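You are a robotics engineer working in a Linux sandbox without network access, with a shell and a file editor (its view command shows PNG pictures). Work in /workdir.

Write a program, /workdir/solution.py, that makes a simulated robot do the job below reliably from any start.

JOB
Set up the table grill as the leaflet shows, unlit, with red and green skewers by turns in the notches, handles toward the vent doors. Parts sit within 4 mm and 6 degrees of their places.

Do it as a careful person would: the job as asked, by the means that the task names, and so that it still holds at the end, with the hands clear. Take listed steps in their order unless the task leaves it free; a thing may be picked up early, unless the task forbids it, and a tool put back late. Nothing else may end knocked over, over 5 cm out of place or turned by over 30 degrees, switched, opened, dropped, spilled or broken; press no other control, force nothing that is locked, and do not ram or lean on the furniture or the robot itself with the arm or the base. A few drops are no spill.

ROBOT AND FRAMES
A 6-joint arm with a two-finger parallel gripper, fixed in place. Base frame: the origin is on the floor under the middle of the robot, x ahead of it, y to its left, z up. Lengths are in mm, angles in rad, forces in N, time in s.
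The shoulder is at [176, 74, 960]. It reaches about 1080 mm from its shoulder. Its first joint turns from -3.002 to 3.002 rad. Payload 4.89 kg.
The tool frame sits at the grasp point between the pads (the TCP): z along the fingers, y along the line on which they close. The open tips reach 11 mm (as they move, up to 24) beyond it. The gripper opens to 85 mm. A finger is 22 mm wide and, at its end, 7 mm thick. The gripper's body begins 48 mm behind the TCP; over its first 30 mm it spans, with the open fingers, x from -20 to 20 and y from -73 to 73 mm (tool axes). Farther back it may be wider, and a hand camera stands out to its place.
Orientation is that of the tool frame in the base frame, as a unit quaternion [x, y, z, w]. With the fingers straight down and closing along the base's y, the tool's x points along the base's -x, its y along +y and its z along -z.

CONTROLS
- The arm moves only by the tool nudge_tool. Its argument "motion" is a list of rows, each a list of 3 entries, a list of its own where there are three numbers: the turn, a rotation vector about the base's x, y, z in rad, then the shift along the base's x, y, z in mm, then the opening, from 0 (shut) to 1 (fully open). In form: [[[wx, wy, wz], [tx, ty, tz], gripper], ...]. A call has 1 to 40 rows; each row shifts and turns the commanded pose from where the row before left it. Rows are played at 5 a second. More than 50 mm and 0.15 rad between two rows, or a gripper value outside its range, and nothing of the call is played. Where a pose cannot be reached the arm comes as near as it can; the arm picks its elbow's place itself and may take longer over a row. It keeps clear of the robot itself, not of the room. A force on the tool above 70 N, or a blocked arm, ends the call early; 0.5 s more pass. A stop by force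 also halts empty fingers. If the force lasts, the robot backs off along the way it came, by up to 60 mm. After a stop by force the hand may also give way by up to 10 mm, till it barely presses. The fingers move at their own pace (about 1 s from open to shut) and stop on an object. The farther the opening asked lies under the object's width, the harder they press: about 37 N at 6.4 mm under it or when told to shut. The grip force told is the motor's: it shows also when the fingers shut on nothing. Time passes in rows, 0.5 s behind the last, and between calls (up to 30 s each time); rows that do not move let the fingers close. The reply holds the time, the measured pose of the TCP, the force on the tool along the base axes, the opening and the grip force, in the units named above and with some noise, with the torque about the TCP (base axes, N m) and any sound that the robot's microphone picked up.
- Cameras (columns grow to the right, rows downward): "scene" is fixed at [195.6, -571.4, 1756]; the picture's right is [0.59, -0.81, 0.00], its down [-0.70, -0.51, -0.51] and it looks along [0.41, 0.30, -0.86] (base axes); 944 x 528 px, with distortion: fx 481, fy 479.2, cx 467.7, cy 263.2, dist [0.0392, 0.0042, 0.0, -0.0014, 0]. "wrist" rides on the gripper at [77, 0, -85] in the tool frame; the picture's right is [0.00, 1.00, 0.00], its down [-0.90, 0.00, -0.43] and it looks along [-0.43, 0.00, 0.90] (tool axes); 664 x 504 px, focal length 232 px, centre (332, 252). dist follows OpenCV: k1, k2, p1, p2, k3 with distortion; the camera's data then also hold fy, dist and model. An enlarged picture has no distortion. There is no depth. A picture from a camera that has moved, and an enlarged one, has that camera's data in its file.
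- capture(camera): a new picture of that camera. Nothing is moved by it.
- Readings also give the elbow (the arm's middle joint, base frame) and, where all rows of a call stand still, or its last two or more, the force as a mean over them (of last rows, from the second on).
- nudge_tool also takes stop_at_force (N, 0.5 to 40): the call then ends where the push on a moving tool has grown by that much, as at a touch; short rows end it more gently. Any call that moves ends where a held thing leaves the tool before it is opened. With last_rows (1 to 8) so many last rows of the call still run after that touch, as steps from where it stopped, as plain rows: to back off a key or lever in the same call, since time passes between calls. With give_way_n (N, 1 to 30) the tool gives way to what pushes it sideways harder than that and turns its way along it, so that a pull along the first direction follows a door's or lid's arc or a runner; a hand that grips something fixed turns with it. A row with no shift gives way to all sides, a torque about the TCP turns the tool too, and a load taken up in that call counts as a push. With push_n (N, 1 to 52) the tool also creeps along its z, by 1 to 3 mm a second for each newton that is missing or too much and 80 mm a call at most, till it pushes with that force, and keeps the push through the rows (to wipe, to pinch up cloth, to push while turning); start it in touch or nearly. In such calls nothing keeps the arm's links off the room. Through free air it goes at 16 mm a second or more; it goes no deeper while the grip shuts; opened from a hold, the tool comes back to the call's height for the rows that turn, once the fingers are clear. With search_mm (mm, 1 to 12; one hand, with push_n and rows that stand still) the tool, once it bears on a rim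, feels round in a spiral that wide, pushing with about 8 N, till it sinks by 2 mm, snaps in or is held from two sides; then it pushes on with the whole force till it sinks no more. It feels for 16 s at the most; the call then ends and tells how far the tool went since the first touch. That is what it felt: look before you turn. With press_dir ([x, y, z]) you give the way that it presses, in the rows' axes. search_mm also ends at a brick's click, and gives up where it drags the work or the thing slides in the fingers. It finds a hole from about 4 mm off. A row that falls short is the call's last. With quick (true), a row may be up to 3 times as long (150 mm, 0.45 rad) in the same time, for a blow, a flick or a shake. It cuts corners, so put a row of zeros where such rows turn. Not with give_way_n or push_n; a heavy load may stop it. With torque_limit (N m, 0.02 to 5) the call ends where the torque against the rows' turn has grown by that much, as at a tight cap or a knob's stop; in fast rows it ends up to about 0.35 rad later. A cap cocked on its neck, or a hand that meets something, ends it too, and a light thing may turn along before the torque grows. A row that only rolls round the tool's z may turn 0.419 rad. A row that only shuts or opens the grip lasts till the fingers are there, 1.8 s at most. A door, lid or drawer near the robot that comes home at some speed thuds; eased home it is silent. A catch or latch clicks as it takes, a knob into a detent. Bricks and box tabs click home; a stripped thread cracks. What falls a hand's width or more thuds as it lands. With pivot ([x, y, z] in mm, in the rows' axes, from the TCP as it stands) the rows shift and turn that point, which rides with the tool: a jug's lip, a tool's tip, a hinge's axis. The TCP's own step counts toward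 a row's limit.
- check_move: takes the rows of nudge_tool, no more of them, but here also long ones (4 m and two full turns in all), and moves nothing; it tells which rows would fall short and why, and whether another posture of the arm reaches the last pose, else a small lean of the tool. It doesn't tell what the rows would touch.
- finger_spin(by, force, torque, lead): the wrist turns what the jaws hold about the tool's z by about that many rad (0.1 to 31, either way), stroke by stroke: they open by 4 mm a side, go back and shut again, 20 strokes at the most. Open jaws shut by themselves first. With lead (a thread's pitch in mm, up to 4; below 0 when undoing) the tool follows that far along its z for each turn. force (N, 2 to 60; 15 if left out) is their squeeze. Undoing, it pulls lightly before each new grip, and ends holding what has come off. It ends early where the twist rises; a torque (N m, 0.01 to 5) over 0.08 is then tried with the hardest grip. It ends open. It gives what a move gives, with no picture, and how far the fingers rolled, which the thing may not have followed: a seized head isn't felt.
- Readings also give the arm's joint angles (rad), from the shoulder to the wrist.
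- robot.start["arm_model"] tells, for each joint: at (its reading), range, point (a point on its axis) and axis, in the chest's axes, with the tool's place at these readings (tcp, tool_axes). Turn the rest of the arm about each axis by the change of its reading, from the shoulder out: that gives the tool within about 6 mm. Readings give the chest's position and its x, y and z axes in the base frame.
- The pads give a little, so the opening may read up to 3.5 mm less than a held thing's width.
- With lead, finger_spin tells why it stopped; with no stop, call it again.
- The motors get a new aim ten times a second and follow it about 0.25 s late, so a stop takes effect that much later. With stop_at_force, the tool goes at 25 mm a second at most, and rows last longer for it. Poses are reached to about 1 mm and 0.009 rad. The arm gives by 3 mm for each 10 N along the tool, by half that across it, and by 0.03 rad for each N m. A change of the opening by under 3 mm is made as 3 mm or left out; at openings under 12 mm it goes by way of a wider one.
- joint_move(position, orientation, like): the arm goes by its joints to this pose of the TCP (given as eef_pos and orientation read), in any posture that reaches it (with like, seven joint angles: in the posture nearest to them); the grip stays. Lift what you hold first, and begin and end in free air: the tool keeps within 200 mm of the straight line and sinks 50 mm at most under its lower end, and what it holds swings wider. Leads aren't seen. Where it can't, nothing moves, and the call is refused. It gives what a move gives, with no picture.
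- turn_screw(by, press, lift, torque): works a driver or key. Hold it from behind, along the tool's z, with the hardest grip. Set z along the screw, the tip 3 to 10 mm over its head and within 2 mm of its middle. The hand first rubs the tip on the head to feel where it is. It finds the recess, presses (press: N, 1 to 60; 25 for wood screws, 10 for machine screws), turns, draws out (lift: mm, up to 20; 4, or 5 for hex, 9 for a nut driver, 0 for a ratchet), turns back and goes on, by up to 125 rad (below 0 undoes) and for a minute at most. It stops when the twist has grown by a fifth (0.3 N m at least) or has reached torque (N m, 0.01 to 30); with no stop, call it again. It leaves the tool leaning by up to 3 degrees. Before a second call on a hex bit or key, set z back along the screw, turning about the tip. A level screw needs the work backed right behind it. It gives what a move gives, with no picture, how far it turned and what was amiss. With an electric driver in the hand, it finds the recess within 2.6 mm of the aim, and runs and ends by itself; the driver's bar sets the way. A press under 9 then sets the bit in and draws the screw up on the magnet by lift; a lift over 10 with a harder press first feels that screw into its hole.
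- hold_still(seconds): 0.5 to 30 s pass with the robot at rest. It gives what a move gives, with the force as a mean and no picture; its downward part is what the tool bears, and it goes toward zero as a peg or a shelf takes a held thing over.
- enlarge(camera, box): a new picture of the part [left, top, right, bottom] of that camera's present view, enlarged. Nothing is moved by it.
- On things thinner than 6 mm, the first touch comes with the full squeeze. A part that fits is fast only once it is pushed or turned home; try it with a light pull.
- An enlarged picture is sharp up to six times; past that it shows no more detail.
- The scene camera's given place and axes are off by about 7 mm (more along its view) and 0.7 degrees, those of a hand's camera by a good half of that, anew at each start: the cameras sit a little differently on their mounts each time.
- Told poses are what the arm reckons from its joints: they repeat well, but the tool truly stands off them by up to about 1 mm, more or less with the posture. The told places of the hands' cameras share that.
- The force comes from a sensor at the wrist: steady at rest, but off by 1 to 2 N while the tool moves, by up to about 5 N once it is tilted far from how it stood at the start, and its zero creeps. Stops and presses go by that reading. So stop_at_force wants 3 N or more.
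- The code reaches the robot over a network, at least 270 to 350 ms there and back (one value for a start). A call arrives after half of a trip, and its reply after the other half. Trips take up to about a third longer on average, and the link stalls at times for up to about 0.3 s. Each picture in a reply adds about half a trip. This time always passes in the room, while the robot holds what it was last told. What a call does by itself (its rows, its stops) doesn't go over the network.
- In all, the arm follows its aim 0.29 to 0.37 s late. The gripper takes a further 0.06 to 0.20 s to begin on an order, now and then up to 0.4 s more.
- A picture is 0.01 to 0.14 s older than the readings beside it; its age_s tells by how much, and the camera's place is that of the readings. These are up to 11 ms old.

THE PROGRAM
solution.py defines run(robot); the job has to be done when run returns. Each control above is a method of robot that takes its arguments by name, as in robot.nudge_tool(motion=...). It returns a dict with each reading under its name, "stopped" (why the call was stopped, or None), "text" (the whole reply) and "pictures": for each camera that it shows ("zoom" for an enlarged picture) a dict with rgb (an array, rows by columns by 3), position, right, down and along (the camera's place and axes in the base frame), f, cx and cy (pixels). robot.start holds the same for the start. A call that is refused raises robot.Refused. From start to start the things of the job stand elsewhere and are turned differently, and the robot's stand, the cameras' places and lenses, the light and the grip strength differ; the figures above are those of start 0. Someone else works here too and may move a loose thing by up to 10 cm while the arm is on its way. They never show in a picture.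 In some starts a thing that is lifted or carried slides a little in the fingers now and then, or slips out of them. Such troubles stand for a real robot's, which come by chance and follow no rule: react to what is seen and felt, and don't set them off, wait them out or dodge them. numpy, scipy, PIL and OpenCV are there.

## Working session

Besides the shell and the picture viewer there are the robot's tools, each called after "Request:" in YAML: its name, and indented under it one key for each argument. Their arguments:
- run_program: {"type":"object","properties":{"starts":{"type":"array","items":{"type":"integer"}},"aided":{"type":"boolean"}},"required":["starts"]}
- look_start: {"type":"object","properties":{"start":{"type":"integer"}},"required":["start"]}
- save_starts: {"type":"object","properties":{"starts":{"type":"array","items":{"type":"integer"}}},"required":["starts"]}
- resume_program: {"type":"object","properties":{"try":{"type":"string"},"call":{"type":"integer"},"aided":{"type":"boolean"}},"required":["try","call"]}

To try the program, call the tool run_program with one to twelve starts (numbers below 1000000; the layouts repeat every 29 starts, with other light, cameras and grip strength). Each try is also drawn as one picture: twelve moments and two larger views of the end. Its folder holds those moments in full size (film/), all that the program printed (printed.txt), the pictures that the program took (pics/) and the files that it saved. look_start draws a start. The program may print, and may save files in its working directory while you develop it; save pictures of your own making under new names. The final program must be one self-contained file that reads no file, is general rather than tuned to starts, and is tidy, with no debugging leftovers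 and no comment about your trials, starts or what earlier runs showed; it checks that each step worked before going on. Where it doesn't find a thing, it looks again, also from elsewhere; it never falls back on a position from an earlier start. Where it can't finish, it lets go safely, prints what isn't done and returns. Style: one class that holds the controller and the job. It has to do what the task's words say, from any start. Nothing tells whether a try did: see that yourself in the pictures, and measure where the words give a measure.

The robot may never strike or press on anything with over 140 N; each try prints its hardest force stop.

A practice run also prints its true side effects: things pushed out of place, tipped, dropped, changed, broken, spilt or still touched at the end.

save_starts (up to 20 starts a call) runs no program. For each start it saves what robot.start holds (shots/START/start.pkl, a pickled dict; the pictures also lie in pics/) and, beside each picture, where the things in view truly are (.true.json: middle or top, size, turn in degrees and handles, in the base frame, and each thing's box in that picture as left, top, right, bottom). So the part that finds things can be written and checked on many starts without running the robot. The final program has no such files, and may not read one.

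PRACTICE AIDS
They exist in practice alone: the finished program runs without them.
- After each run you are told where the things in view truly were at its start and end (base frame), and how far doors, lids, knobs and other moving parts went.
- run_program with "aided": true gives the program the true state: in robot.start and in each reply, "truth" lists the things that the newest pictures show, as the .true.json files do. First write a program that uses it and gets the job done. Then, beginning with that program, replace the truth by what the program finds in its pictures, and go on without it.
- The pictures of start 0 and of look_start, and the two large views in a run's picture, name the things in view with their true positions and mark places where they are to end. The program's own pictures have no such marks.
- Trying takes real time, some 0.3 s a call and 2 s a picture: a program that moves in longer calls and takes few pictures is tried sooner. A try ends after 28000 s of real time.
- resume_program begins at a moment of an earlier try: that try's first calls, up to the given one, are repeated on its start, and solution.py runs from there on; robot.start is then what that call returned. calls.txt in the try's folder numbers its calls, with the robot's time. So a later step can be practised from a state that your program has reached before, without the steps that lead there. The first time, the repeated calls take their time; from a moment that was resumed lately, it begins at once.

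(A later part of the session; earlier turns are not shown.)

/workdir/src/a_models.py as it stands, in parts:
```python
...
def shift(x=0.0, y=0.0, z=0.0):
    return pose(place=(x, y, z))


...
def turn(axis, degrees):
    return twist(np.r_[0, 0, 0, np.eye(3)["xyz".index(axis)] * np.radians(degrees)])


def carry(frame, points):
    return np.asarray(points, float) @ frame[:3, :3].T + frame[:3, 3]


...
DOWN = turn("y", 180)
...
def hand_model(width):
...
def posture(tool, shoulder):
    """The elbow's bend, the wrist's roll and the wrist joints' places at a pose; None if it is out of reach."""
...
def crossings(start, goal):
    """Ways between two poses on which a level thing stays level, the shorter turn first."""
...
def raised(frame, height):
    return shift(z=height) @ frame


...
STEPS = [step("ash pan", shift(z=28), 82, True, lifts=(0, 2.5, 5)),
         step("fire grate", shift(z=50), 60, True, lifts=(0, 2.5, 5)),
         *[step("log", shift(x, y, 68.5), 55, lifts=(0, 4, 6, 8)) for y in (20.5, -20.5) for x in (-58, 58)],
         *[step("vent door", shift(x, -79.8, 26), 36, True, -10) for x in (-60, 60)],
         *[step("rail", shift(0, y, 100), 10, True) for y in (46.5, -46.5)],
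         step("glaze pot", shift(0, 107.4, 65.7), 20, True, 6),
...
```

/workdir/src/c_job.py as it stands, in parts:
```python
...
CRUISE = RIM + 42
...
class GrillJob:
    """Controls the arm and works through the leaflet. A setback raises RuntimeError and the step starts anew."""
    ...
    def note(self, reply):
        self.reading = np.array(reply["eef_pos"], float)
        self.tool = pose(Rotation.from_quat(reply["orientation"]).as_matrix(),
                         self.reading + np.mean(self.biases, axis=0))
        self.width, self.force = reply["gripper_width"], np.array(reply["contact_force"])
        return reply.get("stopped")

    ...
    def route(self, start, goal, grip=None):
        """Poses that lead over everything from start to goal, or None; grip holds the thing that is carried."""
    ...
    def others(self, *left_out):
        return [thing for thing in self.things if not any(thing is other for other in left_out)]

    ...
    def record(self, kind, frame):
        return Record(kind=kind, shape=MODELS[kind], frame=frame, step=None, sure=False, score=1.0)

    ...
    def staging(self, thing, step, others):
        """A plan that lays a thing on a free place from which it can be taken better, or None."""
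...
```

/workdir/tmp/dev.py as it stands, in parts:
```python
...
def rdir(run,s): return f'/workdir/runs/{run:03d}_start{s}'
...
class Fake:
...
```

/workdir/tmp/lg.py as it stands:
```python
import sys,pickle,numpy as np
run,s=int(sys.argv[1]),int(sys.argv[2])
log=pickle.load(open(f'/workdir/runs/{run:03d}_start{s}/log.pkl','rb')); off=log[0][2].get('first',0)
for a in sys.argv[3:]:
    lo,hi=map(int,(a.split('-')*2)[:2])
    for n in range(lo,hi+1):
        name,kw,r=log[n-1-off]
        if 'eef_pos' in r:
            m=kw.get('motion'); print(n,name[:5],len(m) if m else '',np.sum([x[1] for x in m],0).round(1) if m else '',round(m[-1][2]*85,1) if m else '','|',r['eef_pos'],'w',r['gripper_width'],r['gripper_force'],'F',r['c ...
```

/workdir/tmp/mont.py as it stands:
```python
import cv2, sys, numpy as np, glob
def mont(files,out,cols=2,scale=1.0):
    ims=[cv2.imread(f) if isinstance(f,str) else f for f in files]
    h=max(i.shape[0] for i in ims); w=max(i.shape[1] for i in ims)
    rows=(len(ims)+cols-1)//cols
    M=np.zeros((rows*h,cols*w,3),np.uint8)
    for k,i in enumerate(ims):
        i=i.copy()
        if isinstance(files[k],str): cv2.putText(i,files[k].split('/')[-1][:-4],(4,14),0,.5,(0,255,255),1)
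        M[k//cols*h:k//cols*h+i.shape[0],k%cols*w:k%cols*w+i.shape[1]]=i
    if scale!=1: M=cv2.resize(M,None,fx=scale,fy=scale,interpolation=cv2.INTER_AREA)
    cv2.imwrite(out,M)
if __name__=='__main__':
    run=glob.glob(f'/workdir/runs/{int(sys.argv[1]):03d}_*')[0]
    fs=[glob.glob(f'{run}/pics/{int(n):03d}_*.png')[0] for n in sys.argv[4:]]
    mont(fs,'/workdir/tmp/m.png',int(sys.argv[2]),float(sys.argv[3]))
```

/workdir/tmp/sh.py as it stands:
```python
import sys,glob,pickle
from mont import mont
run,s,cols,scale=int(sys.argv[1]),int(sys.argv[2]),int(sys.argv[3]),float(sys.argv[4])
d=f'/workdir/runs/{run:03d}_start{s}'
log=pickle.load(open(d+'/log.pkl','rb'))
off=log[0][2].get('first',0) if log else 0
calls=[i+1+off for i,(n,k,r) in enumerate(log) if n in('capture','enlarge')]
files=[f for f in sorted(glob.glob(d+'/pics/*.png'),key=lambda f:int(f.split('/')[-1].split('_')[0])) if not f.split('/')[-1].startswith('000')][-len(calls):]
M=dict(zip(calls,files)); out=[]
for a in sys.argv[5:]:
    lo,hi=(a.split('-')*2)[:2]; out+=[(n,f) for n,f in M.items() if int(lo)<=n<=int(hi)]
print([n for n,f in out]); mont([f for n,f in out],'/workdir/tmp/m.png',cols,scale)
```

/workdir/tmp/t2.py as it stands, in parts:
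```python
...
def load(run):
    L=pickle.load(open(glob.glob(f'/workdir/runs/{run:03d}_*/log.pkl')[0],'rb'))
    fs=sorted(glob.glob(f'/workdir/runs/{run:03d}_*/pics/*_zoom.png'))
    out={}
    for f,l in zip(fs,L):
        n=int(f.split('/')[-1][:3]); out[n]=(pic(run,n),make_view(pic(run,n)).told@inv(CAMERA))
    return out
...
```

Request:
resume_program:
  try: "009_start16"
  call: 299

```text
start 16: the program ran to its end; ended at 625 s after 1 calls; force stops 0; side effects: none; picture: runs/010_start16/film.png
truly, at the start (base frame, mm): table grill middle [687.0, -374.0, 803.0], turned -134.0 degrees; ash pan middle [1023.0, -96.0, 759.0], turned -94.0 degrees; fire grate middle [855.0, -202.0, 759.0], turned -44.0 degrees; glaze pot middle [687.0, -83.0, 774.0], turned 31.0 degrees; charcoal log middle [433.0, -406.0, 761.0], turned -174.0 degrees; charcoal log middle [388.0, -451.0, 761.0], turned -174.0 degrees; charcoal log middle [344.0, -497.0, 761.0], turned -174.0 degrees; charcoal log middle [299.0, -543.0, 761.0], turned -174.0 degrees; vent door middle [834.0, 84.0, 750.0], turned 42.0 degrees; vent door middle [764.0, -37.0, 775.0], turned -134.0 degrees; notched rail middle [521.0, -258.0, 759.0], turned 46.0 degrees; notched rail middle [558.0, -302.0, 759.0], turned -128.0 degrees; tuna skewer middle [603.0, -550.0, 758.0], turned -132.0 degrees; leek skewer middle [473.0, -611.0, 758.0], turned -134.0 degrees; tuna skewer middle [540.0, -542.0, 758.0], turned -134.0 degrees; leek skewer middle [440.0, -645.0, 758.0], turned -134.0 degrees
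truly, at the end (base frame, mm): table grill middle [687.0, -374.0, 803.0], turned -134.0 degrees; ash pan middle [670.0, -357.0, 787.0], turned -134.0 degrees; fire grate middle [669.0, -357.0, 809.0], turned -134.0 degrees; glaze pot middle [747.0, -433.0, 840.0], turned 10.0 degrees; charcoal log middle [723.0, -328.0, 816.0], turned 133.0 degrees; charcoal log middle [646.0, -414.0, 816.0], turned 133.0 degrees; charcoal log middle [344.0, -497.0, 761.0], turned 130.0 degrees; charcoal log middle [299.0, -543.0, 761.0], turned 130.0 degrees; vent door middle [563.0, -337.0, 800.0], turned -134.0 degrees; vent door middle [647.0, -251.0, 800.0], turned -134.0 degrees; notched rail middle [636.0, -324.0, 859.0], turned -134.0 degrees; notched rail middle [703.0, -389.0, 859.0], turned -134.0 degrees; tuna skewer middle [607.0, -550.0, 758.0], turned -144.0 degrees; leek skewer middle [473.0, -611.0, 758.0], turned -134.0 degrees; tuna skewer middle [540.0, -542.0, 758.0], turned -134.0 degrees; leek skewer middle [440.0, -645.0, 758.0], turned -134.0 degrees
```

```bash
cd /workdir; cat > solution.py <<'E'
def run(robot):
    z=[0,0,0]
    for k in range(2):
        r=robot.nudge_tool(motion=[[z,z,0]]*2); print(r['gripper_width'],r['gripper_force'],r['text'][-200:])
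    r=robot.nudge_tool(motion=[[z,z,0.25]]*2)
E
```

```text
(no output)
```

Request:
resume_program:
  try: "009_start16"
  call: 299

```text
start 16: the program ran to its end; ended at 629 s after 3 calls; force stops 0; side effects: grill skewer2 broken; picture: runs/011_start16/film.png
truly, at the start (base frame, mm): table grill middle [687.0, -374.0, 803.0], turned -134.0 degrees; ash pan middle [1023.0, -96.0, 759.0], turned -94.0 degrees; fire grate middle [855.0, -202.0, 759.0], turned -44.0 degrees; glaze pot middle [687.0, -83.0, 774.0], turned 31.0 degrees; charcoal log middle [433.0, -406.0, 761.0], turned -174.0 degrees; charcoal log middle [388.0, -451.0, 761.0], turned -174.0 degrees; charcoal log middle [344.0, -497.0, 761.0], turned -174.0 degrees; charcoal log middle [299.0, -543.0, 761.0], turned -174.0 degrees; vent door middle [834.0, 84.0, 750.0], turned 42.0 degrees; vent door middle [764.0, -37.0, 775.0], turned -134.0 degrees; notched rail middle [521.0, -258.0, 759.0], turned 46.0 degrees; notched rail middle [558.0, -302.0, 759.0], turned -128.0 degrees; tuna skewer middle [603.0, -550.0, 758.0], turned -132.0 degrees; leek skewer middle [473.0, -611.0, 758.0], turned -134.0 degrees; tuna skewer middle [540.0, -542.0, 758.0], turned -134.0 degrees; leek skewer middle [440.0, -645.0, 758.0], turned -134.0 degrees
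truly, at the end (base frame, mm): table grill middle [687.0, -374.0, 803.0], turned -134.0 degrees; ash pan middle [670.0, -357.0, 787.0], turned -134.0 degrees; fire grate middle [669.0, -357.0, 809.0], turned -134.0 degrees; glaze pot middle [747.0, -433.0, 840.0], turned 10.0 degrees; charcoal log middle [723.0, -328.0, 816.0], turned 133.0 degrees; charcoal log middle [646.0, -414.0, 816.0], turned 133.0 degrees; charcoal log middle [344.0, -497.0, 761.0], turned 130.0 degrees; charcoal log middle [299.0, -543.0, 761.0], turned 130.0 degrees; vent door middle [563.0, -337.0, 800.0], turned -134.0 degrees; vent door middle [647.0, -251.0, 800.0], turned -134.0 degrees; notched rail middle [636.0, -324.0, 859.0], turned -134.0 degrees; notched rail middle [703.0, -389.0, 859.0], turned -134.0 degrees; tuna skewer middle [607.0, -550.0, 758.0], turned -144.0 degrees; leek skewer middle [473.0, -611.0, 758.0], turned -134.0 degrees; tuna skewer middle [540.0, -542.0, 758.0], turned -134.0 degrees; leek skewer middle [440.0, -645.0, 758.0], turned -134.0 degrees
6.8 31.3 9, -0.288]
elbow: [193.2, -223.9, 1295.9]
joints allow a turn about the tool's z of: [3.316, -2.618]
chest position: [-0.0, -0.0, 960.0]
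chest axes: [[1.0, 0.0, 0.0], [0.0, 1.0, 0.0], [0.0, 0.0, 1.0]]
6.8 31.3 9, -0.288]
elbow: [193.2, -223.9, 1295.9]
joints allow a turn about the tool's z of: [3.316, -2.618]
chest position: [-0.0, -0.0, 960.0]
chest axes: [[1.0, 0.0, 0.0], [0.0, 1.0, 0.0], [0.0, 0.0, 1.0]]
```

```bash
cd /workdir; cat > solution.py <<'E'
def run(robot):
    z=[0,0,0]
    for w in (9.5,9.0,8.6,8.2,7.8):
        r=robot.nudge_tool(motion=[[z,z,w/85]]*3); a=(r['gripper_width'],r['gripper_force'])
        r=robot.hold_still(seconds=1); print(w,a,r['gripper_width'],r['gripper_force'],r['contact_force'])
        if w==7.8:
            r=robot.nudge_tool(motion=[[z,[0,0,8],w/85]]*4); print(r['gripper_width'],r['gripper_force'],r['stopped'])
            robot.enlarge(camera='wrist',box=[200,200,464,400])
            r=robot.nudge_tool(motion=[[z,[0,0,-8],w/85]]*4)
        r=robot.nudge_tool(motion=[[z,z,0.2]]*2)
E
```

```text
(no output)
```

Request:
resume_program:
  try: "009_start16"
  call: 299

```text
start 16: the program ran to its end; ended at 654 s after 18 calls; force stops 0; side effects: none; picture: runs/012_start16/film.png
truly, at the start (base frame, mm): table grill middle [687.0, -374.0, 803.0], turned -134.0 degrees; ash pan middle [1023.0, -96.0, 759.0], turned -94.0 degrees; fire grate middle [855.0, -202.0, 759.0], turned -44.0 degrees; glaze pot middle [687.0, -83.0, 774.0], turned 31.0 degrees; charcoal log middle [433.0, -406.0, 761.0], turned -174.0 degrees; charcoal log middle [388.0, -451.0, 761.0], turned -174.0 degrees; charcoal log middle [344.0, -497.0, 761.0], turned -174.0 degrees; charcoal log middle [299.0, -543.0, 761.0], turned -174.0 degrees; vent door middle [834.0, 84.0, 750.0], turned 42.0 degrees; vent door middle [764.0, -37.0, 775.0], turned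 -134.0 degrees; notched rail middle [521.0, -258.0, 759.0], turned 46.0 degrees; notched rail middle [558.0, -302.0, 759.0], turned -128.0 degrees; tuna skewer middle [603.0, -550.0, 758.0], turned -132.0 degrees; leek skewer middle [473.0, -611.0, 758.0], turned -134.0 degrees; tuna skewer middle [540.0, -542.0, 758.0], turned -134.0 degrees; leek skewer middle [440.0, -645.0, 758.0], turned -134.0 degrees
truly, at the end (base frame, mm): table grill middle [687.0, -374.0, 803.0], turned -134.0 degrees; ash pan middle [670.0, -357.0, 787.0], turned -134.0 degrees; fire grate middle [669.0, -357.0, 809.0], turned -134.0 degrees; glaze pot middle [747.0, -433.0, 840.0], turned 10.0 degrees; charcoal log middle [723.0, -328.0, 816.0], turned 133.0 degrees; charcoal log middle [646.0, -414.0, 816.0], turned 133.0 degrees; charcoal log middle [344.0, -497.0, 761.0], turned 130.0 degrees; charcoal log middle [299.0, -543.0, 761.0], turned 130.0 degrees; vent door middle [563.0, -337.0, 800.0], turned -134.0 degrees; vent door middle [647.0, -251.0, 800.0], turned -134.0 degrees; notched rail middle [636.0, -324.0, 859.0], turned -134.0 degrees; notched rail middle [703.0, -389.0, 859.0], turned -134.0 degrees; tuna skewer middle [607.0, -550.0, 758.0], turned -144.0 degrees; leek skewer middle [473.0, -611.0, 758.0], turned -134.0 degrees; tuna skewer middle [540.0, -542.0, 758.0], turned -134.0 degrees; leek skewer middle [440.0, -645.0, 758.0], turned -134.0 degrees
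9.5 (8.8, 0.5) 8.8 0.5 [-0.7, 0.0, 0.3]
9.0 (9.6, 0.0) 9.6 0.1 [-0.5, 0.4, 0.5]
8.6 (9.2, 0.1) 9.2 0.1 [-0.4, 0.1, 0.3]
8.2 (8.8, 0.7) 8.8 0.4 [-0.7, 0.4, 0.4]
7.8 (8.8, 2.9) 8.8 2.2 [-0.6, 0.1, 0.4]
8.8 2.3 None
```

```bash
cd /workdir; ls runs/012_start16/pics | tail -4; cp $(ls runs/012_start16/pics/*zoom.png | tail -1) tmp/m.png; cat > solution.py <<'E'
def run(robot):
    z=[0,0,0]
    for w in (7.5,7.0,6.5,6.0,5.5,5.0):
        r=robot.nudge_tool(motion=[[z,z,w/85]]*3); a=(r['gripper_width'],r['gripper_force'])
        r=robot.hold_still(seconds=1); print(w,a,r['gripper_width'],r['gripper_force'],r['contact_force'])
        r=robot.nudge_tool(motion=[[z,z,0.2]]*2)
E
```

```text
360_zoom.json
360_zoom.png
```

View /workdir/tmp/m.png

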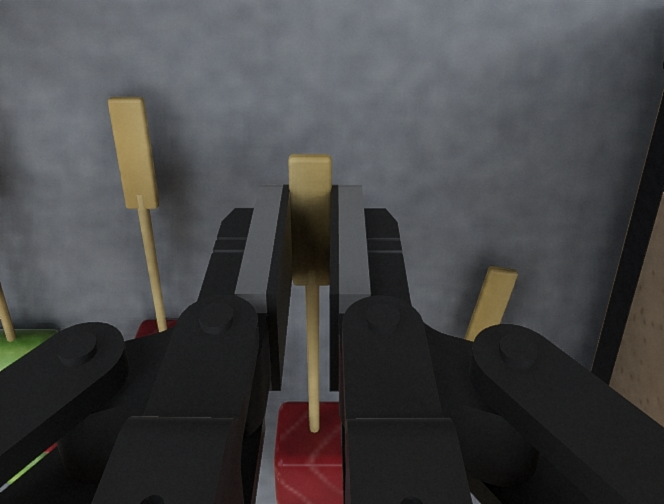

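Request:
resume_program:
  try: "009_start16"
  call: 299

```text
start 16: the program ran to its end; ended at 656 s after 18 calls; force stops 0; side effects: none; picture: runs/013_start16/film.png
truly, at the start (base frame, mm): table grill middle [687.0, -374.0, 803.0], turned -134.0 degrees; ash pan middle [1023.0, -96.0, 759.0], turned -94.0 degrees; fire grate middle [855.0, -202.0, 759.0], turned -44.0 degrees; glaze pot middle [687.0, -83.0, 774.0], turned 31.0 degrees; charcoal log middle [433.0, -406.0, 761.0], turned -174.0 degrees; charcoal log middle [388.0, -451.0, 761.0], turned -174.0 degrees; charcoal log middle [344.0, -497.0, 761.0], turned -174.0 degrees; charcoal log middle [299.0, -543.0, 761.0], turned -174.0 degrees; vent door middle [834.0, 84.0, 750.0], turned 42.0 degrees; vent door middle [764.0, -37.0, 775.0], turned -134.0 degrees; notched rail middle [521.0, -258.0, 759.0], turned 46.0 degrees; notched rail middle [558.0, -302.0, 759.0], turned -128.0 degrees; tuna skewer middle [603.0, -550.0, 758.0], turned -132.0 degrees; leek skewer middle [473.0, -611.0, 758.0], turned -134.0 degrees; tuna skewer middle [540.0, -542.0, 758.0], turned -134.0 degrees; leek skewer middle [440.0, -645.0, 758.0], turned -134.0 degrees
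truly, at the end (base frame, mm): table grill middle [687.0, -374.0, 803.0], turned -134.0 degrees; ash pan middle [670.0, -357.0, 787.0], turned -134.0 degrees; fire grate middle [669.0, -357.0, 809.0], turned -134.0 degrees; glaze pot middle [747.0, -433.0, 840.0], turned 10.0 degrees; charcoal log middle [723.0, -328.0, 816.0], turned 133.0 degrees; charcoal log middle [646.0, -414.0, 816.0], turned 133.0 degrees; charcoal log middle [344.0, -497.0, 761.0], turned 130.0 degrees; charcoal log middle [299.0, -543.0, 761.0], turned 130.0 degrees; vent door middle [563.0, -337.0, 800.0], turned -134.0 degrees; vent door middle [647.0, -251.0, 800.0], turned -134.0 degrees; notched rail middle [636.0, -324.0, 859.0], turned -134.0 degrees; notched rail middle [703.0, -389.0, 859.0], turned -134.0 degrees; tuna skewer middle [607.0, -550.0, 758.0], turned -144.0 degrees; leek skewer middle [473.0, -611.0, 758.0], turned -134.0 degrees; tuna skewer middle [541.0, -542.0, 758.0], turned -134.0 degrees; leek skewer middle [440.0, -645.0, 758.0], turned -134.0 degrees
7.5 (8.8, 5.1) 8.8 5.1 [-0.7, 0.0, 0.3]
7.0 (8.8, 5.6) 8.8 5.7 [-0.5, 0.4, 0.6]
6.5 (8.4, 19.5) 8.4 19.6 [-0.8, 0.2, 0.3]
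6.0 (8.4, 19.2) 8.4 19.0 [-0.5, 0.1, 0.6]
5.5 (7.9, 22.7) 7.9 22.1 [-0.5, 0.3, 0.5]
5.0 (7.9, 23.9) 7.9 23.5 [-0.3, 0.2, 0.6]
```

```bash
cd /workdir
cd tmp; cat > t15.py <<'E'
exec(open('dev.py').read())
def restore(run,s,n):
    d=pickle.load(open(rdir(run,s)+f'/snap{n:04d}.pkl','rb')); j=GrillJob(Fake(s)); j.grill,j.mount,j.biases=d['grill'],d['mount'],d['biases']
    for k,f,st,u in d['things']:
        t=j.record(k,f); t.step=None if st is None else STEPS[st]; t.sure=u; j.things.append(t)
    log=pickle.load(open(rdir(run,s)+'/log.pkl','rb')); off=log[0][2].get('first',0)
    j.note([r for a,b,r in log[:n-off] if 'eef_pos' in r][-1]); return j
if __name__=='__main__':
    j=restore(9,10,128); th=[t for t in j.things if t.kind=='vent door' and not t.step][0]
    p=j.staging(th,STEPS[7],j.others(th)); goal=raised(th.frame@p.grip.taken,65)
    hub = j.grill @ shift(0, -60, CRUISE + 90) @ turn("z", 90) @ DOWN
    print(posture(j.tool,j.shoulder).roll,posture(goal,j.shoulder).roll,j.route(j.tool,hub) is None,j.route(hub,goal) is None)
    C=hand_model(85).corners
    for way in crossings(hub,goal):
        way=[raised(q,max(0,j.grill[2,3]+CRUISE-carry(q,C)[:,2].min())) for q in way]
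        print([None if a is None else (round(a.roll,1),round(a.bend,1)) for a in [posture(q,j.shoulder) for q in way[::max(1,len(way)//8)]+way[-1:]]])
E
python3 t15.py | sed 's/np.float64//g'; python3 sh.py 9 16 3 1.0 122 133 144
```

```text
-0.9783186812106792 2.104685545182029 False True
[((-0.0), (1.9)), ((0.2), (2.0)), ((0.3), (2.0)), ((0.5), (2.0)), ((0.7), (2.0)), ((0.8), (1.9)), ((1.0), (1.9)), ((1.1), (1.8)), ((1.3), (1.7)), ((1.5), (1.5)), ((1.6), (1.4)), ((1.7), (1.2)), ((1.9), (1.0)), ((2.0), (0.7)), None, None]
[((-0.0), (1.9)), ((-0.6), (2.0)), ((-1.1), (2.1)), ((-1.8), (2.0)), ((-2.4), (1.9)), None, ((2.8), (1.1)), ((2.4), (0.6)), None]
[((-0.0), (1.9)), ((0.1), (2.0)), ((0.2), (1.9)), ((0.4), (1.9)), ((0.6), (1.9)), ((0.8), (1.8)), ((1.1), (1.6)), ((1.5), (1.3)), ((1.9), (0.8)), None]
[((-0.0), (1.9)), ((0.1), (2.0)), ((0.2), (1.9)), ((0.1), (1.9)), ((-0.2), (1.9)), ((-0.7), (1.9)), ((-1.5), (1.8)), ((-2.8), (1.4)), None, None]
[((-0.0), (1.9)), ((0.1), (2.0)), ((0.3), (2.0)), ((0.5), (2.0)), ((0.7), (2.0)), ((1.0), (1.9)), ((1.4), (1.8)), ((1.7), (1.4)), ((2.0), (0.8)), None]
[((-0.0), (1.9)), ((-0.7), (2.0)), ((-1.3), (2.1)), ((-2.0), (2.1)), ((-2.7), (1.9)), None, ((2.7), (1.4)), ((2.4), (1.1)), ((2.2), (0.5)), None]
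[122, 133, 144]
```

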